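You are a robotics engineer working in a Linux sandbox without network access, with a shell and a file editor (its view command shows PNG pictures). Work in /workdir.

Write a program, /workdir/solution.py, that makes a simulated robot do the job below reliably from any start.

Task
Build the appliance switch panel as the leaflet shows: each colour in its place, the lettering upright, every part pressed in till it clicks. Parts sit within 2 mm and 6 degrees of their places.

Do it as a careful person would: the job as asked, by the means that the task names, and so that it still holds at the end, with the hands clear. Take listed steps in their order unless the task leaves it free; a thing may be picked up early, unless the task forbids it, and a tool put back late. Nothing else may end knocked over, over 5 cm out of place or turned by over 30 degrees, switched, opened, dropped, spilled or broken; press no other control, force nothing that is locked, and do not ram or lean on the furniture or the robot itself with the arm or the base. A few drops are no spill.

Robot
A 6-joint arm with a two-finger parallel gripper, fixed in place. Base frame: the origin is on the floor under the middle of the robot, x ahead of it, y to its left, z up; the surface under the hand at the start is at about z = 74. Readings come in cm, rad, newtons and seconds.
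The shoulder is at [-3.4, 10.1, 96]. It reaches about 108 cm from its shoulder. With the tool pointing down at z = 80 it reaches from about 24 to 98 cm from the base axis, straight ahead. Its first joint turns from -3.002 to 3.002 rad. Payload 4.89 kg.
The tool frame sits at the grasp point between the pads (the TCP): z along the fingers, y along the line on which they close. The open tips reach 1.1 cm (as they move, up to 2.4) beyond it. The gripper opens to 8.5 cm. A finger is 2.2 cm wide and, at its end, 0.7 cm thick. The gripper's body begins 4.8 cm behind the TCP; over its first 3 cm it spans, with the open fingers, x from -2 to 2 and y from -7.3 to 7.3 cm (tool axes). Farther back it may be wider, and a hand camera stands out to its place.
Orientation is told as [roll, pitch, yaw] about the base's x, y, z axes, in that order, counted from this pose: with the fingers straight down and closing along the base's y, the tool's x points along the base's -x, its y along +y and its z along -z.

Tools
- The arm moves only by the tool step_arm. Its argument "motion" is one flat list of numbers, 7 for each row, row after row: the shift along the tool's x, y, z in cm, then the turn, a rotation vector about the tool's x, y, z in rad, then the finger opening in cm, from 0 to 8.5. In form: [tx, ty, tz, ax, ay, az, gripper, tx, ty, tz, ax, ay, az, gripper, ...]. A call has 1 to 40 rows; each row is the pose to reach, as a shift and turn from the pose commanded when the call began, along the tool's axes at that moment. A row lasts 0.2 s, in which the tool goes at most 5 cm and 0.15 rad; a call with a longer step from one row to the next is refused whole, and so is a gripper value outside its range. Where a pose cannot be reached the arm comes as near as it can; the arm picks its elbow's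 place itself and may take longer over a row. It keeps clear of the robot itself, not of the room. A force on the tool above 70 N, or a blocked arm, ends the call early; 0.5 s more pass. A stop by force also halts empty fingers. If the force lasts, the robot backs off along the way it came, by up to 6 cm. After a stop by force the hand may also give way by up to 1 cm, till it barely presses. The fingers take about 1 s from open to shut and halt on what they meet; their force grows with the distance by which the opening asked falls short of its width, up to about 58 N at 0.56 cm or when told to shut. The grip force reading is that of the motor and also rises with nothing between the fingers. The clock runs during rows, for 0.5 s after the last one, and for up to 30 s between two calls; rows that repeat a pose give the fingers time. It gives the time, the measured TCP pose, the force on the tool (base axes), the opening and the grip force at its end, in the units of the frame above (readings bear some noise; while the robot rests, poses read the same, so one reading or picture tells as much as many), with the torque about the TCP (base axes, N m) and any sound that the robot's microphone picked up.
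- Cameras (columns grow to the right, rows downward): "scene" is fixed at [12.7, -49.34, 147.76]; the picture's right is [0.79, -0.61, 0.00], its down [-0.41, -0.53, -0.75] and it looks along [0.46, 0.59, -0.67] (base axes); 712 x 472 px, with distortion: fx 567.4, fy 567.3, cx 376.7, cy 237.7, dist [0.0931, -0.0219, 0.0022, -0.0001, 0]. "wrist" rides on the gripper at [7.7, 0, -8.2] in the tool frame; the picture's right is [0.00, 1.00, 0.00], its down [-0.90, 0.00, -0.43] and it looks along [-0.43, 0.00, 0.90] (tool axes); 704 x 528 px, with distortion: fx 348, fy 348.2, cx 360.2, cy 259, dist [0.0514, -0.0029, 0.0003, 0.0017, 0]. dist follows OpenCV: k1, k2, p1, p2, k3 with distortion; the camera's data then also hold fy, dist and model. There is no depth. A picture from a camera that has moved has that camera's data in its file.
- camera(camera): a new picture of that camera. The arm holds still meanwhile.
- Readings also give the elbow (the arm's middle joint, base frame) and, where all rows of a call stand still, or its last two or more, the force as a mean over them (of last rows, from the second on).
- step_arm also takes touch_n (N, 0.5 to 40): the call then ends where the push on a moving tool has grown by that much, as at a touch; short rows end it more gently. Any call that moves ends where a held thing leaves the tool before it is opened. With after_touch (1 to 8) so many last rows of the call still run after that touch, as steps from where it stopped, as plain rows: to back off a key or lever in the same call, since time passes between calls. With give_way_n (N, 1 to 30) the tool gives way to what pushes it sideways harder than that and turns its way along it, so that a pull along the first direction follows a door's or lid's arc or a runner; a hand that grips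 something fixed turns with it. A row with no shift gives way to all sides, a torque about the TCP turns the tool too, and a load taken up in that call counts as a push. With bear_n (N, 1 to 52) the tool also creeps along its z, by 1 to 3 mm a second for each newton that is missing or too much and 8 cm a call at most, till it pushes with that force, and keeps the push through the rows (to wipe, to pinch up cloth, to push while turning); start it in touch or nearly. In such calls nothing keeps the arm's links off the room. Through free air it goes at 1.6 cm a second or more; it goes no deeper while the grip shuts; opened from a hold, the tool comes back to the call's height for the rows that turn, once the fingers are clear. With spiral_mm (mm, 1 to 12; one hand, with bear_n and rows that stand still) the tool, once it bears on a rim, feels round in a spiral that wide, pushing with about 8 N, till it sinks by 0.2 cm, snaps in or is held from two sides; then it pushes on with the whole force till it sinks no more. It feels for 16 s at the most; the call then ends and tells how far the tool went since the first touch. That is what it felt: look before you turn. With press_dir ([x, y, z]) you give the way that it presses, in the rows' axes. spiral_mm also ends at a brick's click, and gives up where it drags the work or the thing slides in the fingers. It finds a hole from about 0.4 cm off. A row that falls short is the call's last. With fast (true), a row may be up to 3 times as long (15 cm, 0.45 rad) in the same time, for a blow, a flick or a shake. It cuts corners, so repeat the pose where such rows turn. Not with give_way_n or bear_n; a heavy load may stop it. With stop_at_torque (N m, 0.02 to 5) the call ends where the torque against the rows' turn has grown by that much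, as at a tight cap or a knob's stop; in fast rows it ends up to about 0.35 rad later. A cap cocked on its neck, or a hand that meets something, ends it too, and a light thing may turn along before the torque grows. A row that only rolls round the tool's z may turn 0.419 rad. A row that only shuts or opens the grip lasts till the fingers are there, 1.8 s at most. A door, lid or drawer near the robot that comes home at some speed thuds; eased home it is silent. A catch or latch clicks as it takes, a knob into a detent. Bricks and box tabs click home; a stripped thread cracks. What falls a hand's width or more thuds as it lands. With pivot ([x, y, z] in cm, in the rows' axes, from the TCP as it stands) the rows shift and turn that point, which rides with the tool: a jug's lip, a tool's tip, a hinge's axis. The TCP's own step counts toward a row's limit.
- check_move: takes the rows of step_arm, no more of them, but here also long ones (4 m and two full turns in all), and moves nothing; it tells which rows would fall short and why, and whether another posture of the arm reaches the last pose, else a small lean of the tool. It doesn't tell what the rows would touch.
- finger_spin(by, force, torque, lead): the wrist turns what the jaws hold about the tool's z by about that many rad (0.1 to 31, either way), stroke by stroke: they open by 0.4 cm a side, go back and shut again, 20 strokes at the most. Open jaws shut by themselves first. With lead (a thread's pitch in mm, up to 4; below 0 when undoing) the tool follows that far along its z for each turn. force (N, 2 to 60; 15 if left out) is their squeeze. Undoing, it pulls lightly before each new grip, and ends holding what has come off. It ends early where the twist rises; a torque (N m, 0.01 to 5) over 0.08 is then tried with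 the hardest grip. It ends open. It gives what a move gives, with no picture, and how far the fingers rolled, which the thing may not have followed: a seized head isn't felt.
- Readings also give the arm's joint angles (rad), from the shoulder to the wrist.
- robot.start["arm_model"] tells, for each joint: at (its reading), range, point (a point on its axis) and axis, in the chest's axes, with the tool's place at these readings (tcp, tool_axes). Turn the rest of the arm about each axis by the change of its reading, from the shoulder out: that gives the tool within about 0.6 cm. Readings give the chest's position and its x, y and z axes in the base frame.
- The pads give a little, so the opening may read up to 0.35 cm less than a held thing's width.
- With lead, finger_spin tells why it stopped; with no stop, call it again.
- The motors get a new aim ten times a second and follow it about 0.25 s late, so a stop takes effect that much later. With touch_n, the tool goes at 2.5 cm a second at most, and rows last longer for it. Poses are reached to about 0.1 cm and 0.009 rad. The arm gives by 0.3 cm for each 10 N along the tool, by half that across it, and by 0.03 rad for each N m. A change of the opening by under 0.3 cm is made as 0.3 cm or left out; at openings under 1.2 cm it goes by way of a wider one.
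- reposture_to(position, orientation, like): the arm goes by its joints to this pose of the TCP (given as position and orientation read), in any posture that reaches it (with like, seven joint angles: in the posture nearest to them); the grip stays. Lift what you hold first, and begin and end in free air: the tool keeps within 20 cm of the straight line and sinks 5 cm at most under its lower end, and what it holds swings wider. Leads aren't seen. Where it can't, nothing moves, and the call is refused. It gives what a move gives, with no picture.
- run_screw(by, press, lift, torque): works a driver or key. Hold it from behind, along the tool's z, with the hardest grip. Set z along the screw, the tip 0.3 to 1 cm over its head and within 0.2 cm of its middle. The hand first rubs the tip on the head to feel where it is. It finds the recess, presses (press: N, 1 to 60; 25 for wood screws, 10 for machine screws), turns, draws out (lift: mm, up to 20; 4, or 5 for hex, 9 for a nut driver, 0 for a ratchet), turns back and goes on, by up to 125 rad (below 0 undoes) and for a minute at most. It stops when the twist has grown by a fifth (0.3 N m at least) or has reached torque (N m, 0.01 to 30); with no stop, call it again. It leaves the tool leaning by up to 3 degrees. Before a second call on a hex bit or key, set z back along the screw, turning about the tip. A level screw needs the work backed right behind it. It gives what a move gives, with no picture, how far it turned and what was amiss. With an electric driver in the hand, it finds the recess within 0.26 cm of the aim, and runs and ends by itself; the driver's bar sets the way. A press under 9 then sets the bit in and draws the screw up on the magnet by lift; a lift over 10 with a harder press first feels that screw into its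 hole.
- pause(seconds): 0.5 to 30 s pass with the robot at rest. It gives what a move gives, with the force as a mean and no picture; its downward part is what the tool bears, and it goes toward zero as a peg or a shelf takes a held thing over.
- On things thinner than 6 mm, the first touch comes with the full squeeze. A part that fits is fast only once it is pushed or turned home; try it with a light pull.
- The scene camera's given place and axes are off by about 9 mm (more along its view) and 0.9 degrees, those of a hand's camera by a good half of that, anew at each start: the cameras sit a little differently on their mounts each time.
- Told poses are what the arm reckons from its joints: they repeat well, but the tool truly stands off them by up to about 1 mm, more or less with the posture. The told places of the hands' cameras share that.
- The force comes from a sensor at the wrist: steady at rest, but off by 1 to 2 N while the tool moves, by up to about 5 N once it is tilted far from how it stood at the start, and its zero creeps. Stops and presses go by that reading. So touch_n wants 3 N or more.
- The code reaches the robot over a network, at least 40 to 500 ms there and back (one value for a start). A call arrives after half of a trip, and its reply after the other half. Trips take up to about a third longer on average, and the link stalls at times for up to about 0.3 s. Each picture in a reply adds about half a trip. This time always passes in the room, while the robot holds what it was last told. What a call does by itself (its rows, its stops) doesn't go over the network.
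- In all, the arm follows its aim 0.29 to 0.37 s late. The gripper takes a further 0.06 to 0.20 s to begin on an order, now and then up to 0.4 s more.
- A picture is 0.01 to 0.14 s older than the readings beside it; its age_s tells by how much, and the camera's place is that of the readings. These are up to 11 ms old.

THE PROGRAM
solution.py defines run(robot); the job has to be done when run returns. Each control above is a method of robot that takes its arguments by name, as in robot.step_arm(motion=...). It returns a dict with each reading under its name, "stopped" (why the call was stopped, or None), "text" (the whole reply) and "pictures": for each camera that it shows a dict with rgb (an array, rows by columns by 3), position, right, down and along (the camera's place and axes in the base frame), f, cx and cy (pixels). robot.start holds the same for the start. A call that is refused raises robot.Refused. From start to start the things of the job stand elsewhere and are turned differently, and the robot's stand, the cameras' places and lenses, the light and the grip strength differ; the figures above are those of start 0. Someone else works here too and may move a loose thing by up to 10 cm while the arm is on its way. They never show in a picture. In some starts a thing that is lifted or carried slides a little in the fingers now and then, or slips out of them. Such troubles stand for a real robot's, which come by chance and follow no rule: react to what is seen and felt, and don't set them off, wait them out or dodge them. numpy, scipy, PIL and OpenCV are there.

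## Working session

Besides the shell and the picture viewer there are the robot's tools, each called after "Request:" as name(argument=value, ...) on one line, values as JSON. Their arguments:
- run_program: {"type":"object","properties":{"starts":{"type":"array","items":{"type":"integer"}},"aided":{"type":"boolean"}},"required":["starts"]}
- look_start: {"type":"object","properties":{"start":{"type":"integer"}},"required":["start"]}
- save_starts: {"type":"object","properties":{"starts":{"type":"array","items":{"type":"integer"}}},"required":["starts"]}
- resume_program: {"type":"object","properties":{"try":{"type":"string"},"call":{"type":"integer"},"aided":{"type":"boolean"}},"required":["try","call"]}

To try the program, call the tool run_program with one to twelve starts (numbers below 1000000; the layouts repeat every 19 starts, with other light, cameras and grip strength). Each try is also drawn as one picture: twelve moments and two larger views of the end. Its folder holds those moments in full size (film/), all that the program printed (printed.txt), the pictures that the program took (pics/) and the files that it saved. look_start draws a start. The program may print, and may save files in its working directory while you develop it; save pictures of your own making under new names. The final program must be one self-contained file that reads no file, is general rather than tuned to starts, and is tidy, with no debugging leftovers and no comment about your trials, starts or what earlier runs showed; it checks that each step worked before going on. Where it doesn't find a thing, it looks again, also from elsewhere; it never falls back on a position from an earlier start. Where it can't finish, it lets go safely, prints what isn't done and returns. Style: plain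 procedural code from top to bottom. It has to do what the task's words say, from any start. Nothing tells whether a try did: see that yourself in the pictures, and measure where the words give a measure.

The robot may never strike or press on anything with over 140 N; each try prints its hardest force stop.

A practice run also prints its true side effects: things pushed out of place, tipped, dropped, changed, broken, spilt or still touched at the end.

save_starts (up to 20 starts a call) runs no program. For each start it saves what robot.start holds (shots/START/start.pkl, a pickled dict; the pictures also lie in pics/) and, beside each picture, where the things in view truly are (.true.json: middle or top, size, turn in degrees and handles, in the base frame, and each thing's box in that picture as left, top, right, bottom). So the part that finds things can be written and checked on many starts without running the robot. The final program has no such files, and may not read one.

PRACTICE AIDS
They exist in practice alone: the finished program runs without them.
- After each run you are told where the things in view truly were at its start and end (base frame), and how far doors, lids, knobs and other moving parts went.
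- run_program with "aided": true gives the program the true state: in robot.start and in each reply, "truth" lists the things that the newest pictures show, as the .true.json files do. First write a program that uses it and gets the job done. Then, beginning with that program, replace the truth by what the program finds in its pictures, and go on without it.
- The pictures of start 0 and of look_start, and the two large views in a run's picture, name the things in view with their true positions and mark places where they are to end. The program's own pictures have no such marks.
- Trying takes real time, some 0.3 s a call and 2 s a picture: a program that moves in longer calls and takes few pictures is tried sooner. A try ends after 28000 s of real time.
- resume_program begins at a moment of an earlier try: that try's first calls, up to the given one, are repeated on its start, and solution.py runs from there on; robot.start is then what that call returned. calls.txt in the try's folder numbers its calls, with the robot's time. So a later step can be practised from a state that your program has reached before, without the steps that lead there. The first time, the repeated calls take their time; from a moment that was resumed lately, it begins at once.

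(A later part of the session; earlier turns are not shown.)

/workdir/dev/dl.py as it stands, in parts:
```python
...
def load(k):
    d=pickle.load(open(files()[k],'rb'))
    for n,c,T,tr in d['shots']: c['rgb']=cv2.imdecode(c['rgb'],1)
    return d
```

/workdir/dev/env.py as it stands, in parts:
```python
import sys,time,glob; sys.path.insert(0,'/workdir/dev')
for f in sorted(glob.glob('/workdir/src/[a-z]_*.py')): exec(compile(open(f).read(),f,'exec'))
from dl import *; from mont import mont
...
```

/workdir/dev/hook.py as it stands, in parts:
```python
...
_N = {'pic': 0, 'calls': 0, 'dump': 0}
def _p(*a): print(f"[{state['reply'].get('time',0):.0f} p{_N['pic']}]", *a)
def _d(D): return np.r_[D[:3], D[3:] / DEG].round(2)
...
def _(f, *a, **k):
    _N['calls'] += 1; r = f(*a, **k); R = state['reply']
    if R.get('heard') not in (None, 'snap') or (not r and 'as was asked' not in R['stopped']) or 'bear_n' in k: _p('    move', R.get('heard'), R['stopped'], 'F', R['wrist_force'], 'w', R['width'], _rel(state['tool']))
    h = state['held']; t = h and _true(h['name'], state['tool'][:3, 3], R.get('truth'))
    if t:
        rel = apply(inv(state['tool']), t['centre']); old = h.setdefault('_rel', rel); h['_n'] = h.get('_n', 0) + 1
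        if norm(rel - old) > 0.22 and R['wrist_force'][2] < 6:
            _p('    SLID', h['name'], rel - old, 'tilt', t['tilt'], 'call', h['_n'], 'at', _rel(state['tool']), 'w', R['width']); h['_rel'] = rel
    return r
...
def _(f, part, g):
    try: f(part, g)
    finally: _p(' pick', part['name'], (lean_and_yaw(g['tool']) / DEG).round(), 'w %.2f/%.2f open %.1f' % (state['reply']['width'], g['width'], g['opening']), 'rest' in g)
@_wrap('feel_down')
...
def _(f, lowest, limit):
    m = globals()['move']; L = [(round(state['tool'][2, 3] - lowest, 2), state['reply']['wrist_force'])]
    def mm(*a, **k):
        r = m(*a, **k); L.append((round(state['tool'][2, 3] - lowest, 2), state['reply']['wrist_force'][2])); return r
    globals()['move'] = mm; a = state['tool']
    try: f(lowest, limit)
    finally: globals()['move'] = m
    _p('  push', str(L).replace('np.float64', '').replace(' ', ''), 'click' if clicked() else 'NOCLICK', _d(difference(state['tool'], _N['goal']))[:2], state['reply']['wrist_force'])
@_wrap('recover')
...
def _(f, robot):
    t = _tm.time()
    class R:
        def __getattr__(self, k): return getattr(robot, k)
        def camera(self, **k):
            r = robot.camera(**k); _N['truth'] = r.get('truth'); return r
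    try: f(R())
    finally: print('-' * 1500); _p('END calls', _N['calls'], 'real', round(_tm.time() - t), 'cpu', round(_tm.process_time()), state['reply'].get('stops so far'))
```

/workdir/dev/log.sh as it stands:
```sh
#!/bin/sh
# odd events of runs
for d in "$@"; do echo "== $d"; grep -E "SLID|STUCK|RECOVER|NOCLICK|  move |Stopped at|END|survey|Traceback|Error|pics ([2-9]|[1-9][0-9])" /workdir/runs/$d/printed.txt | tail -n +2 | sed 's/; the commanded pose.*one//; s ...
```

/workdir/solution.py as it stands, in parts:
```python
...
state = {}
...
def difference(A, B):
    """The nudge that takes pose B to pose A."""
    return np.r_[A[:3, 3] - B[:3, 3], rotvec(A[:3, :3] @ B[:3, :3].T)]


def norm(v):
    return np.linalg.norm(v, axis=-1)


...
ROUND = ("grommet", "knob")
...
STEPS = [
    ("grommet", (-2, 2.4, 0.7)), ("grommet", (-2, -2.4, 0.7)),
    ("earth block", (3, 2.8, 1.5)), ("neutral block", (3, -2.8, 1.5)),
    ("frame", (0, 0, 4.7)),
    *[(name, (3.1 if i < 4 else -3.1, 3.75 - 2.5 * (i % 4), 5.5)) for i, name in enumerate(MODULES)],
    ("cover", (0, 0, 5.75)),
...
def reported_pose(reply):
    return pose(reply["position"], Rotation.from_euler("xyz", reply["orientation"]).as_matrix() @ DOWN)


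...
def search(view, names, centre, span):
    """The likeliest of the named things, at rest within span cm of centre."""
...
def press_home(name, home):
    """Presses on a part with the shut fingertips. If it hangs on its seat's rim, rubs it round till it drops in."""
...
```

```bash
cd /workdir && for s in 20 21 26 28 29 30 31 32 33 34 35; do echo "== $s"; grep -E "SLID|STUCK|NOCLICK|  move |pics ([2-9]|[1-9][0-9])" runs/016_start$s/printed.txt | grep -vE 'SLID (knob|grommet) .*-[2-9]\.' | sed 's/; the commanded pose.*one//; s/push \[.*\] NOCLICK/push NOCLICK/' | cut -c1-150 | head -20; done; echo; grep -A28 'STEP frame' runs/016_start27/printed.txt | cut -c1-230
```

```text
== 20
[198 p29]     move None stopped in row 5: the held thing left the tool F [0.1, 0.2, 0.4] w 0.0 [-0.55 17.46  9.59]
[198 p29]     SLID frame [-8.37  0.14  6.13] tilt 6 call 2 at [-0.55 17.46  9.59] w 0.0
[198 p29]  STUCK stopped in row 5: the held thing left the tool ['fit_part', 'insert', 'line_up', 'travel', 'go']
[240 p40]  locate frame [-0.72 25.81  0.95] up [-0.   -0.08  1.  ] match 0.82 sight 1.00 [] pics 11
[264 p42]     SLID frame [-0.01 -0.01 -0.45] tilt 3 call 9 at [ 0.07 -0.03  7.11] w 3.51
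[264 p42]   push NOCLICK [0.07 0.01] [0.4, 0.4, 0.2]
[328 p46]  STUCK it has slid in the fingers ['run', 'fit_part', 'insert', 'line_up']
[696 p69]     move None stopped in row 21: the held thing left the tool F [-0.5, -0.5, 0.4] w 0.0 [ -8.36 -10.47  12.34]
[696 p69]     SLID fan [ 0.97 -3.17  8.41] tilt 87 call 2 at [ -8.36 -10.47  12.34] w 0.0
[696 p69]  STUCK stopped in row 21: the held thing left the tool ['fit_part', 'insert', 'line_up', 'travel', 'go']
[915 p83]  STUCK the fingers did not close on it ['run', 'fit_part', 'fetch', 'pick']
[986 p90]     move snap stopped in row 2: it sank and bears again, or is held from two sides F [-0.1, 0.3, 3.0] w 2.03 [-3.07  3.74  9.69]
== 21
[804 p67]  STUCK the fingers did not close on it ['run', 'fit_part', 'fetch', 'pick']
[876 p74]     move snap stopped in row 2: it sank and bears again, or is held from two sides F [0.5, -0.5, 3.8] w 2.08 [-3.06  3.77  9.72]
== 26
[183 p29]     move None stopped in row 6: the held thing left the tool F [0.0, 0.1, -0.1] w 0.0 [-0.4  13.21  9.71]
[183 p29]     SLID frame [-7.53 -0.01  5.64] tilt 6 call 2 at [-0.4  13.21  9.71] w 0.0
[183 p29]  STUCK stopped in row 6: the held thing left the tool ['fit_part', 'insert', 'line_up', 'travel', 'go']
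[191 p31]  locate frame [-0.43 20.71  1.46] up [ 0.01 -0.07  1.  ] match 0.84 sight 1.00 [] pics 2
[565 p57]     SLID fan [0.04 0.02 0.39] tilt 0 call 2 at [-3.15  1.3  13.02] w 3.0
[565 p58]  STUCK it has slid in the fingers ['run', 'fit_part', 'insert', 'line_up']
[874 p83]     move snap stopped in row 2: it sank and bears again, or is held from two sides F [-0.9, 0.4, 1.8] w 2.4 [-3.1  -3.89  9.42]
== 28
[384 p41]  STUCK the fingers did not close on it ['run', 'fit_part', 'fetch', 'pick']
[398 p44]  locate fridge [  1.98 -39.07   1.24] up [ 0.   -1.    0.04] match 0.72 sight 1.00 [] pics 3
[778 p68]     move None stopped in row 1: the held thing left the tool F [-0.3, 0.6, 2.0] w 0.0 [ 16.01 -23.39   4.35]
[778 p68]  STUCK stopped in row 1: the held thing left the tool ['fit_part', 'fetch', 'pick', 'go']
[795 p69]  STUCK the fingers did not close on it ['run', 'fit_part', 'fetch', 'pick']
== 29
[133 p19]  STUCK the fingers did not close on it ['run', 'fit_part', 'fetch', 'pick']
[143 p21]  locate grommet [-21.18   5.34   0.04] up [-0. -0.  1.] match 0.90 sight 1.00 [] pics 2
[282 p32]   push NOCLICK [ 0.03 -0.03] [-1.9, -1.3, -1.0]
[436 p38]     SLID hob [-0.7  -1.59  1.8 ] tilt 90 call 3 at [ -2.96 -18.05   4.97] w 0.0
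[436 p38]  STUCK it slipped out of the fingers ['run', 'fit_part', 'fetch', 'make_room', 'put_down', 'check_hold']
== 30
[244 p31]     SLID oven [ 0.17 -0.02  0.19] tilt 1 call 3 at [-18.53 -16.29   3.6 ] w 4.2
[267 p33]     SLID oven [ 0.02 -0.06  0.45] tilt 0 call 2 at [ 3.1   3.79 13.15] w 3.01
[267 p34]  STUCK it has slid in the fingers ['run', 'fit_part', 'insert', 'line_up']
== 31
[256 p31]     SLID frame [ 0.04  0.02 -0.28] tilt 0 call 8 at [0.02 0.06 6.94] w 3.53
[256 p31]   push NOCLICK [0.03 0.04] [-0.5, 0.1, 1.2]
[913 p68]     move None None F [-2.0, -0.5, 4.3] w 0.0 [-0.03 -0.09  8.99]
== 32
[142 p24]     SLID earth block [0.02 0.04 0.23] tilt 0 call 3 at [3.03 2.77 4.94] w 1.19
[154 p25]     move None stopped in row 2: it sank and bears again, or is held from two sides F [-0.8, 1.0, 2.1] w 1.19 [3.04 2.7  4.95]
[167 p26]     move snap stopped in row 2: it sank and bears again, or is held from two sides F [0.0, 0.8, 0.9] w 1.19 [2.98 2.73 4.81]
[274 p35]     move None stopped in row 3: the held thing left the tool F [-0.3, 0.3, -0.6] w 0.0 [-16.45 -24.75  11.01]
[274 p35]     SLID oven [ 2.88 -0.62  6.7 ] tilt 87 call 2 at [-16.45 -24.75  11.01] w 0.0
[274 p35]  STUCK stopped in row 3: the held thing left the tool ['fit_part', 'insert', 'line_up', 'travel', 'go']
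[530 p51]     SLID dishwasher [0.02 0.   0.38] tilt 0 call 2 at [ 3.07 -3.63 12.95] w 2.99
[530 p52]  STUCK it has slid in the fingers ['run', 'fit_part', 'insert', 'line_up']
[867 p73]  STUCK the fingers did not close on it ['run', 'fit_part', 'fetch', 'pick']
[934 p79]     move snap, pop None F [-8.4, -0.4, 32.6] w 2.09 [-3.06  3.75  9.7 ]
== 33
[222 p30]     SLID frame [ 0.07  0.05 -0.26] tilt 0 call 8 at [-0.01  0.02  7.  ] w 3.54
[222 p30]   push NOCLICK [-0.04  0.  ] [0.3, -0.7, -0.6]
[806 p64]  STUCK the fingers did not close on it ['run', 'fit_part', 'fetch', 'pick']
[882 p71]     move snap stopped in row 2: it sank and bears again, or is held from two sides F [1.5, -1.0, 1.0] w 2.07 [-3.1   3.69  9.63]
== 34
[221 p32]     SLID frame [ 0.03  0.06 -0.39] tilt 0 call 11 at [0.01 0.1  6.77] w 3.51
[221 p32]   push NOCLICK [-0.01  0.03] [-0.8, -0.7, 0.5]
[833 p72]     move snap stopped in row 2: it sank and bears again, or is held from two sides F [0.9, -1.0, 0.8] w 2.09 [-3.1   3.82  9.68]
== 35
[212 p30]     SLID frame [ 0.01  0.01 -0.23] tilt 0 call 10 at [-0.01  0.06  6.89] w 3.52
[232 p31]  STUCK the fingers met something ['run', 'fit_part', 'fetch', 'pick']
[243 p33]  locate oven [ -5.93 -27.62   1.23] up [-0.   -1.    0.04] match 0.74 sight 1.00 [] pics 2
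[804 p67]  STUCK the fingers did not close on it ['run', 'fit_part', 'fetch', 'pick']

[209 p29] STEP frame
[214 p30]  locate frame [-1.01 30.01  1.17] up [-0.  0.  1.] match 0.79 sight 1.00 [] pics 1
[226 p31]  pick frame [ 0.  0. 90.] w 3.52/3.52 open 4.9 False
[229 p32]   held [ 0.    0.   -0.   -0.    0.02  0.03] match 0.84 (193, 199) [(array([-0.01, -0.  , -0.04]), -90.0, 0)]
[229 p32]   panel [ 0.01 -0.    0.04] lean [ 0.  -0.  90.5]
[232 p32]    touch [ 0.07 -0.02  0.68 -0.12 -0.61 -0.13] F [1.2, 1.2, -0.7]
[241 p32]     SLID frame [-0.04  0.02 -0.54] tilt 3 call 10 at [ 0.11 -0.04  6.95] w 3.52
[241 p32]   push [((0.7),[1.2,1.2,-0.7]),((0.64),5.0),((0.44),7.5),((0.41),16.5),((0.37),23.5),((0.18),26.6),((-0.14),27.2),((-0.09),1.2)] NOCLICK [0.1  0.01] [0.5, 0.6, 1.2]
[252 p32]    touch [-0.07  0.02  0.66 -0.    0.4   0.27] F [0.1, 0.3, 0.8]
[263 p32]   push [((0.76),[0.1,0.3,0.8]),((0.75),9.1),((0.72),16.9),((0.72),24.1),((0.71),33.3),((0.7),40.8),((0.69),48.0),((0.68),57.9),((0.75),4.0)] NOCLICK [-0.05  0.05] [-0.2, -0.1, 4.0]
[265 p32]  STUCK it did not click ['<module>', 'run', 'fit_part', 'insert']
[265 p32]  RECOVER held None 0.0 [-0.06  0.02 12.32]
[300 p42] survey [('fuse', 4, 31), ('cover', 16, -23), ('oven', -18, -41), ('fridge', -21, -17), ('microwave', -14, -14), ('carrier', -24, 19), ('knob', 18, 40), ('knob', 13, 8), ('fuse', -4, -17), ('dimmer', 9, -38), ('fan', 4, -
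[334 p50] survey [('fuse', 4, 31), ('cover', 16, -23), ('fuse', -40, -25), ('oven', -18, -41), ('fridge', -21, -17), ('carrier', -24, 19), ('knob', 18, 40), ('knob', 13, 8), ('fuse', -4, -17), ('microwave', -15, -14), ('hob', 15, 
[390 p58] survey [('fuse', 4, 31), ('fuse', -40, -25), ('cover', 16, -23), ('oven', -19, -41), ('fridge', -21, -17), ('microwave', -14, -14), ('carrier', -24, 19), ('knob', 18, 40), ('fuse', -4, -17), ('hob', 16, -3), ('dishwasher
[390 p58]  STUCK it was not found ['run', 'fit_part', 'fetch', 'locate']
[390 p58]  RECOVER held None 8.47 [ 11.18 -37.98  23.27]
[449 p66] survey [('fuse', 4, 31), ('fuse', -40, -25), ('cover', 16, -23), ('oven', -19, -41), ('fridge', -21, -17), ('microwave', -14, -14), ('carrier', -24, 19), ('knob', 18, 40), ('hob', 16, -3), ('knob', 13, 8), ('dimmer', 9, 
[483 p74] survey [('fuse', 4, 31), ('fuse', -40, -25), ('knob', 18, 40), ('cover', 16, -23), ('oven', -19, -41), ('fridge', -21, -17), ('fuse', -40, -8), ('microwave', -14, -14), ('fuse', -40, 0), ('carrier', -24, 19), ('dishwashe
[540 p82] survey [('fuse', 4, 31), ('fuse', -40, -25), ('fuse', -40, -8), ('fuse', -40, 0), ('cover', 16, -23), ('oven', -19, -41), ('microwave', -15, -12), ('fridge', -21, -17), ('fuse', -42, -14), ('microwave', -15, -14), ('carr
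[540 p82]  STUCK it was not found ['run', 'fit_part', 'fetch', 'locate']
[540 p82]  RECOVER held None 8.47 [ 14.01 -38.49  23.32]
[582 p90] survey [('fuse', 4, 31), ('fuse', -40, -25), ('fuse', -40, -8), ('fuse', -40, 0), ('microwave', -15, -12), ('fuse', -42, -14), ('cover', 16, -23), ('oven', -18, -41), ('fuse', -4, -17), ('fridge', -21, -17), ('microwave'
[639 p98] survey [('fuse', 4, 31), ('fuse', -40, -25), ('fuse', -40, -8), ('fuse', -40, 0), ('microwave', -15, -12), ('fuse', -42, -14), ('dishwasher', 17, -10), ('cover', 16, -23), ('grommet', -39, -31), ('oven', -18, -41), ('mic
[708 p106] survey [('fuse', 4, 31), ('fuse', -40, -25), ('fuse', -40, -8), ('fuse', -40, 0), ('microwave', -15, -12), ('fuse', -42, -14), ('grommet', -39, -31), ('fuse', -42, 5), ('cover', 16, -23), ('oven', -19, -41), ('fridge', 
[708 p106]  STUCK it was not found ['run', 'fit_part', 'fetch', 'locate']
[708 p106]  RECOVER held None 8.47 [ 15.61 -36.49  23.35]
[751 p114] survey [('fuse', 4, 31), ('fuse', -40, -25), ('fuse', -40, -8), ('fuse', -40, 0), ('microwave', -15, -12), ('fuse', -42, -14), ('grommet', -39, -31), ('fuse', -42, 5), ('oven', -19, -41), ('cover', 16, -23), ('fridge', 
[787 p122] survey [('fuse', 4, 31), ('fuse', -40, -25), ('fuse', -40, -8), ('fuse', -40, 0), ('microwave', -15, -12), ('fuse', -42, -14), ('grommet', -39, -31), ('fuse', -42, 5), ('neutral block', 26, 69), ('cover', 16, -23), ('fr
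```

```bash
cd /workdir && for s in 20 21 26 28 29 30 31 32 33 34 35; do sed -n '/STEP frame/,/STEP oven/p' runs/016_start$s/printed.txt | grep -E 'touch|push' | sed 's/ F \[.*//; s/\[[-0-9.]*,[-0-9.]*,\([-0-9.]*\)\]/\1/; s/[()]//g; s/^\[[0-9]* p[0-9]*\] *//; s/\(click\|NOCLICK\).*/\1/' | tr '\n' ' ' | cut -c1-330; echo; done; for s in 21 28; do sed -n '/STEP cover/,/STEP knob/p' runs/016_start$s/printed.txt | cut -c1-150 | head -12; done; sed -n '/STEP cover/,/STEP carrier/p' runs/016_start32/printed.txt | cut -c1-210;  sed -n '/STEP earth/,/STEP neutral/p' runs/016_start32/printed.txt | cut -c1-170
```

```text
touch [ 0.02 -0.03  0.39  0.03  0.01  0.12] push [0.41,1.3,0.4,5.1,0.38,16.7,0.38,22.4,0.33,27.8,-0.02,27.5,-0.04,0.2] NOCLICK touch [ 0.07 -0.01  0.26 -0.   -0.11 -0.07] push [0.36,1.1,0.35,9.2,0.34,15.2,0.33,21.7,0.24,28.9,0.25,1.1] click 

push [0.15,3.1,0.14,13.0,0.12,20.7,0.03,26.6,0.03,1.6] click 

push [0.04,1.4,0.02,6.7,0.01,15.9,0.0,22.3,-0.15,27.6,-0.15,0.6] click 

touch [ 0.04 -0.01  0.77  0.28 -0.51  0.03] touch [-0.01 -0.01  0.27 -0.14  0.54  0.08] push [0.29,0.6,0.28,7.3,0.27,17.3,0.25,24.1,0.01,27.6,0.01,2.5] click 

push [0.18,2.1,0.17,9.5,0.16,18.1,0.16,24.8,-0.05,27.4,-0.01,-1.0] NOCLICK touch [ 0.04  0.02  0.29 -0.    0.    0.05] push [0.39,1.1,0.38,6.7,0.37,15.4,0.37,22.0,0.36,30.8,0.35,37.4,0.26,43.5,0.28,0.8] click 

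push [0.19,3.0,0.18,11.2,0.17,18.2,0.03,25.6,0.03,-0.1] click 

push [0.2,4.4,0.19,11.7,0.19,20.9,0.18,27.8,-0.14,28.4,-0.12,1.2] NOCLICK touch [ 0.06  0.02  0.3  -0.12 -0.23  0.07] push [0.4,0.6,0.39,7.2,0.38,16.4,0.37,22.7,0.36,31.9,0.35,38.7,0.26,44.2,0.28,0.9] click 

touch [ 0.02  0.01  0.08 -0.05  0.12 -0.24] push [0.1,0.2,0.09,7.2,0.08,17.5,0.08,24.8,-0.15,27.3,-0.16,-1.7] click 

push [0.17,1.7,0.16,10.1,0.16,17.2,0.15,26.5,-0.14,27.3,-0.09,-0.6] NOCLICK touch [-0.01  0.05  0.29 -0.   -0.28 -0.08] push [0.39,0.6,0.37,7.3,0.36,16.8,0.36,24.1,0.35,33.7,0.24,38.5,0.26,0.7] click 

touch [ 0.04 -0.06  0.83  0.    0.01 -0.28] push [0.14,2.5,0.13,10.1,0.13,20.2,0.1,27.1,-0.36,26.1,-0.33,0.5] NOCLICK touch [-0.01  0.03  0.26 -0.   -0.11  0.14] push [0.36,0.0,0.35,7.0,0.34,16.8,0.33,24.5,0.32,34.7,0.24,40.1,0.26,0.3] click 

touch [ 0.09  0.04  0.7   0.07 -0.27 -0.05] push [0.72,-0.9,0.44,-0.9,0.17,1.9,0.12,8.9,0.1,16.3,0.08,22.6,-0.17,27.5,-0.18,-0.6] click 

[790 p66] STEP cover
[795 p67]  locate cover [ 15.97 -23.01   1.31] up [0. 0. 1.] match 0.87 sight 1.00 [] pics 1
[804 p67]  STUCK the fingers did not close on it ['run', 'fit_part', 'fetch', 'pick']
[804 p67]  pick cover [  0.  -0. -90.] w 0.00/3.06 open 4.5 False
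[804 p67]  RECOVER held None 0.0 [ 16.06 -23.45   4.37]
[812 p68]  locate cover [ 16.46 -23.02   1.28] up [0. 0. 1.] match 0.86 sight 1.00 [] pics 1
[823 p69]  pick cover [  0.  -0. -90.] w 3.04/3.06 open 4.5 False
[826 p70]   held [-0.01  0.    0.   -0.01  0.    0.03] match 0.79 (251, 252) [(array([ 0.06, -0.03,  0.03]), -90.0, 0)]
[826 p70]   panel [0.03 0.02 0.02] lean [ -0.    0.  -89.9]
[840 p70]    touch [-0.02 -0.02  0.35 -0.23  0.    0.02] F [1.4, -0.2, 1.5]
[846 p70]   push [((0.45),[1.4,-0.2,1.5]),((0.44),8.5),((0.42),17.9),((0.41),26.4),((0.29),33.0),((0.31),3.7)] click [-0.06  0.31] [0.4, -0.2, 3.7]
[847 p70] STEP knob
[764 p67] STEP cover
[769 p68]  locate cover [ 16.   -22.99   1.25] up [0. 0. 1.] match 0.86 sight 1.00 [] pics 1
[778 p68]     move None stopped in row 1: the held thing left the tool; the commanded pose is now the measured one F [-0.3, 0.6, 2.0] w 0.0 [ 16.01 -2
[778 p68]  STUCK stopped in row 1: the held thing left the tool; the commanded pose is now the measured one ['fit_part', 'fetch', 'pick', 'go']
[778 p68]  pick cover [  0.  -0. -90.] w 0.00/3.06 open 4.5 False
[778 p68]  RECOVER held None 0.0 [ 16.01 -23.39   4.35]
[786 p69]  locate cover [ 16.62 -23.02   1.27] up [0. 0. 1.] match 0.86 sight 1.00 [] pics 1
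[795 p69]  STUCK the fingers did not close on it ['run', 'fit_part', 'fetch', 'pick']
[795 p69]  pick cover [  0.  -0. -90.] w 0.00/3.06 open 4.5 False
[795 p69]  RECOVER held None 0.0 [ 16.6  -23.44   4.34]
[803 p70]  locate cover [ 17.09 -23.04   1.27] up [0. 0. 1.] match 0.84 sight 1.00 [] pics 1
[814 p71]  pick cover [  0.  -0. -89.] w 3.08/3.06 open 4.5 False
[852 p72] STEP cover
[857 p73]  locate cover [ 16.   -23.     1.26] up [0. 0. 1.] match 0.85 sight 1.00 [] pics 1
[867 p73]  STUCK the fingers did not close on it ['run', 'fit_part', 'fetch', 'pick']
[867 p73]  pick cover [  0.  -0. -90.] w 0.00/3.06 open 4.5 False
[867 p73]  RECOVER held None 0.0 [ 16.13 -23.44   4.33]
[875 p74]  locate cover [ 17.69 -23.01   1.26] up [0. 0. 1.] match 0.87 sight 1.00 [] pics 1
[886 p75]  pick cover [  0.  -0. -90.] w 3.02/3.06 open 4.5 False
[890 p76]   held [ 0.    0.    0.    0.02 -0.02 -0.  ] match 0.99 (191, 194) [(array([ 0.02,  0.05, -0.05]), -90.0, 0)]
[890 p76]   panel [ 0.05 -0.01  0.04] lean [  0.   -0.  -90.1]
[903 p76]    touch [ 0.03 -0.01  0.34 -0.   -0.   -0.12] F [0.2, 0.5, 0.3]
[908 p76]   push [((0.44),[0.2,0.5,0.3]),((0.42),9.4),((0.4),17.1),((0.31),22.5),((0.32),0.4)] click [-0.02  0.42] [0.0, 0.4, 0.4]
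[909 p76] STEP knob
[913 p77]  locate knob [-13.36   0.97   0.09] up [0. 0. 1.] match 0.89 sight 1.00 [] pics 1
[922 p78]  pick knob [ 0. -0. 10.] w 2.09/2.10 open 3.5 False
[926 p79]   held [-0.    0.   -0.   -0.    0.01  0.  ] match 1.00 (36, 46) [(array([-0.05,  0.01, -0.03]), 16.0, 0)]
[926 p79]   panel [0.01 0.   0.02] lean [ 0.   0.  89.8]
[929 p79]    touch [ 0.01  0.    0.26 -0.18 -0.02 -0.19] F [0.0, 0.2, 0.6]
[934 p79]     move snap, pop None F [-8.4, -0.4, 32.6] w 2.09 [-3.06  3.75  9.7 ]
[935 p79]   push [((0.28),[0.0,0.2,0.6]),((0.27),7.5),((0.26),17.6),((0.25),24.6),((0.11),32.6),((0.12),0.8)] click [ 0.03 -0.01] [-0.5, 0.3, 0.8]
[938 p79] STEP knob
[942 p80]  locate knob [ 6.6  48.06  0.09] up [0. 0. 1.] match 0.94 sight 1.00 [] pics 1
[952 p81]  pick knob [ 0. -0. 32.] w 2.09/2.10 open 3.5 False
[956 p81]     SLID knob [-34.31  32.3    5.15] tilt 0 call 2 at [-3.06  1.26 11.92] w 2.09
[956 p82]   held [-0.  0. -0.  0. -0.  0.] match 0.80 (45, 46) [(array([-2.52, -0.01,  2.21]), 16.0, 0)]
[956 p82]   panel [-0.02 -0.02  0.01] lean [ 0.1  0.  89.9]
[960 p82]     SLID knob [-0.01 -0.03 -1.99] tilt 0 call 3 at [-3.09  1.24  9.93] w 2.09
[960 p82]    touch [ 0.02  0.    0.34 -0.24  0.11  0.03] F [-0.1, 0.3, 0.6]
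[965 p82]     SLID knob [-0.02  0.03 -0.28] tilt 0 call 7 at [-3.06  1.22  9.75] w 2.09
[965 p82]   push [((0.36),[-0.1,0.3,0.6]),((0.33),9.4),((0.3),17.5),((0.18),23.1),((0.18),3.0)] click [ 0.05 -0.02] [-0.6, 0.1, 3.0]
[967 p82] STEP carrier
[122 p21] STEP earth block
[126 p22]  locate earth block [-1.52 13.97  0.09] up [0. 0. 1.] match 0.90 sight 1.00 [] pics 1
[137 p23]  pick earth block [ 0. -0. 84.] w 1.19/1.20 open 2.6 False
[139 p24]   held [-0.    0.    0.    0.   -0.03 -0.  ] match 0.98 (134, 156) [(array([-0.01, -0.01,  0.03]), -90.0, 0)]
[139 p24]   panel [-0.03 -0.03  0.03] lean [ 0.   0.  89.8]
[142 p24]     SLID earth block [0.02 0.04 0.23] tilt 0 call 3 at [3.03 2.77 4.94] w 1.19
[142 p24]    touch [ 0.05  0.05  0.51 -0.01 -0.24 -0.19] F [-0.1, 0.6, 0.5]
[145 p25]   held [ 0.1  -0.    0.09 -0.    0.26  0.  ] match 0.89 (134, 156) [(array([-0.07, -0.05,  0.12]), -90.0, 0)]
[145 p25]   panel [-0.02 -0.04  0.03] lean [ 0.3  0.  89.8]
[148 p25]    touch [ 0.03  0.02  0.4   0.14 -0.01  0.28] F [-0.4, -0.3, 1.1]
[154 p25]     move None stopped in row 2: it sank and bears again, or is held from two sides; the commanded pose is now the measured one F [-0.8, 1.0, 2.1] w 1.19 [3.04 2
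[157 p26]   held [-0.01 -0.    0.02 -0.    0.22  0.01] match 0.92 (134, 156) [(array([-0.07,  0.01,  0.12]), -90.0, 0)]
[157 p26]   panel [-0.03 -0.02  0.03] lean [ 0.5  0.  89.9]
[160 p26]    touch [ 0.03 -0.01  0.37 -0.31 -0.12 -0.14] F [0.2, 0.0, 0.7]
[167 p26]     move snap stopped in row 2: it sank and bears again, or is held from two sides; the commanded pose is now the measured one F [0.0, 0.8, 0.9] w 1.19 [2.98 2.
[168 p26]   push [((0.28),[0.0,0.8,0.9]),((0.28),0.0)] click [ 0.01 -0.06] [0.0, 0.4, 0.0]
[172 p26] STEP neutral block
```

```bash
cd /workdir && python - <<'E'
import re,glob,numpy as np
np.set_printoptions(precision=2,suppress=True,linewidth=200)
num=lambda t:[float(x) for x in re.findall(r'-?\d+\.?\d*',t)]
D={}
for f in sorted(glob.glob('runs/016_*/printed.txt')):
    k=-1; first=None
    for l in open(f):
        if 'STEP' in l: k+=1; name=l.split('STEP')[1].strip(); first=True; n=0; t=None
        if '  panel' in l: pan=num(l.split('panel')[1])[:3]; n+=1; t=None
        if 'touch' in l and k>=0 and n: t=num(l.split('touch')[1])[2]-0.1
        if '  push' in l and first:
            first=False; o=num(l.split('lick' if 'click' in l else 'CLICK')[1])[:2]; P=num(re.search(r'push (\[.*\]) (click|NOCLICK)',l)[1])
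            D.setdefault((k,name),[]).append([*o,*pan[:2],n,np.nan if t is None else t,max(P)])
for k,v in D.items():
    v=np.array(v); print(k,'final',np.median(v[:,:2],0),'sd',v[:,:2].std(0),'panel',np.median(v[:,2:4],0),'looks',v[:,4].astype(int),'touch',np.sort(v[:,5])[[0,len(v)//2]],np.nanmax(np.r_[v[:,5],-9]).round(2),'F',v[:,6].min(),v[:,6].max())
E
cat > dev/resume.py <<'E'
"""resume.py RUN DUMP CODEFILE: a solution that takes its state from a dump, then runs the code."""
import sys,glob,pickle,base64,zlib
run,n,code=sys.argv[1:]
d=pickle.load(open(glob.glob(f'/workdir/runs/{run}/d{int(n):03d}_*.pkl')[0],'rb'))
src=''.join(open(f).read() for f in sorted(glob.glob('/workdir/src/[a-z]_*.py')))
src+=f'''
import base64,zlib,pickle
def run(robot):
    state.update(pickle.loads(zlib.decompress(base64.b64decode({base64.b64encode(zlib.compress(pickle.dumps(d['state'])))!r}))))
    tool = reported_pose(robot.start)
    state.update(robot=robot, reply=robot.start, tool=tool, aim=tool, heard="")
'''+''.join('    '+l for l in open(code))+'\n'+open('/workdir/dev/hook.py').read()
open('/workdir/solution.py','w').write(src)
E
python - <<'E'
f='/workdir/dev/hook.py'; s=open(f).read()
s=s.replace('''def _p(*a): print(f"[{state['reply'].get('time',0):.0f} p{_N['pic']}]", *a)''','''def _p(*a): print(f"[{state['reply'].get('time',0):.0f} p{_N['pic']}]", *a, file=open('log.txt', 'a'))''')
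s=s.replace("finally: print('-' * 1500); _p(","finally: _p(")
s=s.replace("_d(difference(state['tool'], _N['goal']))[:2]","_d(difference(state['tool'], _N.get('goal', a)))[:2]")
s=s.replace("if norm(rel - old) > 0.22 and","if norm(rel - old) > 0.22 and h['name'] not in ROUND and")
open(f,'w').write(s)
E
sed -i 's/printed.txt/log.txt/' dev/log.sh
cat > /tmp/c.py <<'E'
state.update(held=None, opening=8.5, loose=[])
for name, home in [STEPS[i] for i in (14, 15, 16, 13, 9, 10, 11, 12, 5, 6, 7, 8)]:
    state['heard'] = ''; _p('PRESS', name); press_home(name, home); _p('HEARD', state['heard'].replace('None', '').split())
E
python dev/resume.py 016_start32 85 /tmp/c.py; tail -1 runs/016_start32/calls.txt
```

```text
(0, 'grommet') final [-0.01  0.01] sd [0.02 0.03] panel [-0.01  0.  ] looks [1 1 1 1 1 1 1 1 1 1 1 1] touch [0.13  nan] 0.25 F 10.7 32.6
(1, 'grommet') final [-0.01 -0.01] sd [0.02 0.03] panel [0.   0.01] looks [1 1 1 1 1 1 1 1 1 1 1 1] touch [0.12 0.18] 0.25 F 15.3 34.7
(2, 'earth block') final [ 0.   -0.04] sd [0.01 0.05] panel [-0.02 -0.01] looks [1 1 1 1 1 1 1 1 3 1 2 1] touch [0.13  nan] 0.27 F 0.9 31.3
(3, 'neutral block') final [ 0.01 -0.01] sd [0.02 0.07] panel [-0.01 -0.01] looks [1 1 1 1 1 1 1 1 1 1 1 1] touch [0.12 0.25] 0.25 F 20.5 33.7
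(4, 'frame') final [0.01 0.01] sd [0.04 0.02] panel [ 0.01 -0.01] looks [1 1 1 1 2 1 1 1 1 1 2 1] touch [-0.02   nan] 0.6 F 25.6 28.4
(5, 'oven') final [0.04 0.05] sd [0.02 0.02] panel [-0.02  0.  ] looks [1 1 1 1 1 1 1 1 1 1 1] touch [1.09 1.39] 1.44 F 14.9 26.7
(6, 'hob') final [0.03 0.02] sd [0.02 0.02] panel [-0.01  0.01] looks [1 1 1 1 1 1 1 1 1 1 1] touch [0.69 1.36] 1.46 F 14.3 27.2
(7, 'fridge') final [ 0.03 -0.04] sd [0.02 0.02] panel [-0.01  0.  ] looks [1 1 1 1 1 1 1 1 1 1 1] touch [1.11 1.45] 1.48 F 18.5 31.2
(8, 'dishwasher') final [ 0.02 -0.06] sd [0.02 0.04] panel [0.   0.01] looks [1 1 1 1 1 1 1 1 1 1 1] touch [0.65 1.39] 1.49 F 13.1 27.8
(9, 'dimmer') final [0.02 0.05] sd [0.02 0.02] panel [0.01 0.  ] looks [1 1 1 1 1 1 1 1 1 1 1] touch [1.08 1.39] 1.62 F 14.6 26.6
(10, 'fan') final [0.01 0.  ] sd [0.01 0.04] panel [0.02 0.  ] looks [1 1 1 1 1 1 1 1 1 1 1] touch [1.1  1.42] 1.65 F 14.6 30.4
(11, 'microwave') final [ 0.01 -0.03] sd [0.01 0.03] panel [0.01 0.  ] looks [1 1 1 1 1 1 1 1 1 1 1] touch [1.32 1.4 ] 1.48 F 20.5 30.6
(12, 'fuse') final [ 0.   -0.06] sd [0.02 0.03] panel [0.02 0.02] looks [1 1 1 1 1 1 1 1 1 1 1] touch [1.14 1.39] 1.71 F 18.0 30.1
(13, 'cover') final [-0.04  0.36] sd [0.06 0.06] panel [0.03 0.  ] looks [1 1 1 1 1 1 1 1 1 1 1] touch [0.18 0.22] 0.81 F 21.5 40.3
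(14, 'knob') final [0.02 0.04] sd [0.02 0.04] panel [0.01 0.  ] looks [2 2 1 2 1 1 1 1 2 2 1] touch [0.14 0.77] 0.77 F 0.9 35.3
(15, 'knob') final [0.03 0.02] sd [0.02 0.02] panel [ 0.01 -0.01] looks [1 1 1 1 1 1 1 1 1 2 1] touch [0.05  nan] 0.24 F 18.4 34.4
(16, 'carrier') final [ 0.02 -0.08] sd [0.02 0.04] panel [-0.01  0.02] looks [2 1 2 2 1 1 1 1 1 1 1] touch [0.6  0.78] 0.94 F 1.8 23.5
482 1005.2 s step_arm
```

```bash
cd /workdir && ls && wc -l src/*.py && cat dev/build.sh && cat solution.py | tail -60
```

```text
__pycache__
dev
pics
runs
shots
solution.py
src
start0
   81 src/a_math.py
  152 src/b_models.py
  104 src/c_arm.py
  232 src/d_camera.py
  262 src/e_find.py
   92 src/f_clear.py
  180 src/g_look.py
  219 src/h_handle.py
  176 src/i_seat.py
 1498 total
#!/bin/sh
cd /workdir; if [ "$1" = final ]; then cat src/[a-z]_*.py > solution.py; else cat src/[a-z]_*.py dev/hook.py > solution.py; fi; python -m py_compile solution.py && wc -l solution.py
        if norm(rel - old) > 0.22 and h['name'] not in ROUND and R['wrist_force'][2] < 6:
            _p('    SLID', h['name'], rel - old, 'tilt', t['tilt'], 'call', h['_n'], 'at', _rel(state['tool']), 'w', R['width']); h['_rel'] = rel
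    return r
def _true(name, c, truth):
    key = {'earth block': 'earth', 'neutral block': 'neutral', 'fuse': 'fuse module'}.get(name, name)
    return min((t for t in truth or [] if key in t['name']), key=lambda t: norm(t['centre'] - c), default=None)
@_wrap('as_seen')
def _(f, view, model, T):
    m = f(view, model, T); _N['look'] = (len(m['samples']), len(visible_edges(view, model, inv(view['eye']) @ T)[0])); return m
@_wrap('find_box')
def _(f):
    f(); _p('box', state['box'][:3, 3], _d(state['skew']))
@_wrap('survey')
def _(f):
    f(); _p('survey', [(t['name'], *_rel(t['pose'])[:2].round().astype(int).tolist()) for t in state['loose'] + state['fixed'] if 'home' not in t])
@_wrap('locate')
def _(f, name):
    n = _N['pic']; t = f(name); _p(' locate', name, _rel(t['pose']), 'up', t['pose'][2, :3], 'match %.2f sight %.2f' % (t['match'], t['sight']), np.array(t.get('lights', [])), 'pics', _N['pic'] - n); return t
@_wrap('pick')
def _(f, part, g):
    try: f(part, g)
    finally: _p(' pick', part['name'], (lean_and_yaw(g['tool']) / DEG).round(), 'w %.2f/%.2f open %.1f' % (state['reply']['width'], g['width'], g['opening']), 'rest' in g)
@_wrap('feel_down')
def _(f, T, **k):
    r = f(T, **k)
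    if not r: _p('   touch', _d(difference(state['tool'], T)), 'F', state['reply']['wrist_force'])
    return r
@_wrap('find_held')
def _(f, view):
    e = state['held']['pose']; T, m = f(view); c = apply(view['tool'] @ T, middle(SHAPES[state['held']['name']])); tr = [t for t in [_true(state['held']['name'], c, _N.get('truth'))] if t]
    _p('  held', _d(difference(T, e)), 'match %.2f' % m, _N['look'], [(view['tool'][:3, :3].T @ (t['centre'] - c), t['yaw'], t['tilt']) for t in tr]); return T, m
@_wrap('line_up')
def _(f, home, panel):
    g = f(home, panel); _N['goal'] = g; P = g @ state['held']['pose']; _p('  panel', (_rel(P) - home).round(2), 'lean', (lean_and_yaw(g) / DEG).round(1)); return g
@_wrap('push')
def _(f, lowest, limit):
    m = globals()['move']; L = [(round(state['tool'][2, 3] - lowest, 2), state['reply']['wrist_force'])]
    def mm(*a, **k):
        r = m(*a, **k); L.append((round(state['tool'][2, 3] - lowest, 2), state['reply']['wrist_force'][2])); return r
    globals()['move'] = mm; a = state['tool']
    try: f(lowest, limit)
    finally: globals()['move'] = m
    _p('  push', str(L).replace('np.float64', '').replace(' ', ''), 'click' if clicked() else 'NOCLICK', _d(difference(state['tool'], _N.get('goal', a)))[:2], state['reply']['wrist_force'])
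@_wrap('recover')
def _(f):
    _p(' RECOVER held', state['held'] and state['held']['name'], state['reply']['width'], _rel(state['tool'])); f()
@_wrap('fit_part')
def _(f, name, home):
    _p('STEP', name); return f(name, home)
def _init(self, *a): _p(' STUCK', *a, [x.name for x in _tb.extract_stack()[-9:-1] if x.name not in ('_', '<lambda>')])
Stuck.__init__ = _init
@_wrap('run')
def _(f, robot):
    t = _tm.time()
    class R:
        def __getattr__(self, k): return getattr(robot, k)
        def camera(self, **k):
            r = robot.camera(**k); _N['truth'] = r.get('truth'); return r
    try: f(R())
    finally: _p('END calls', _N['calls'], 'real', round(_tm.time() - t), 'cpu', round(_tm.process_time()), state['reply'].get('stops so far'))
```

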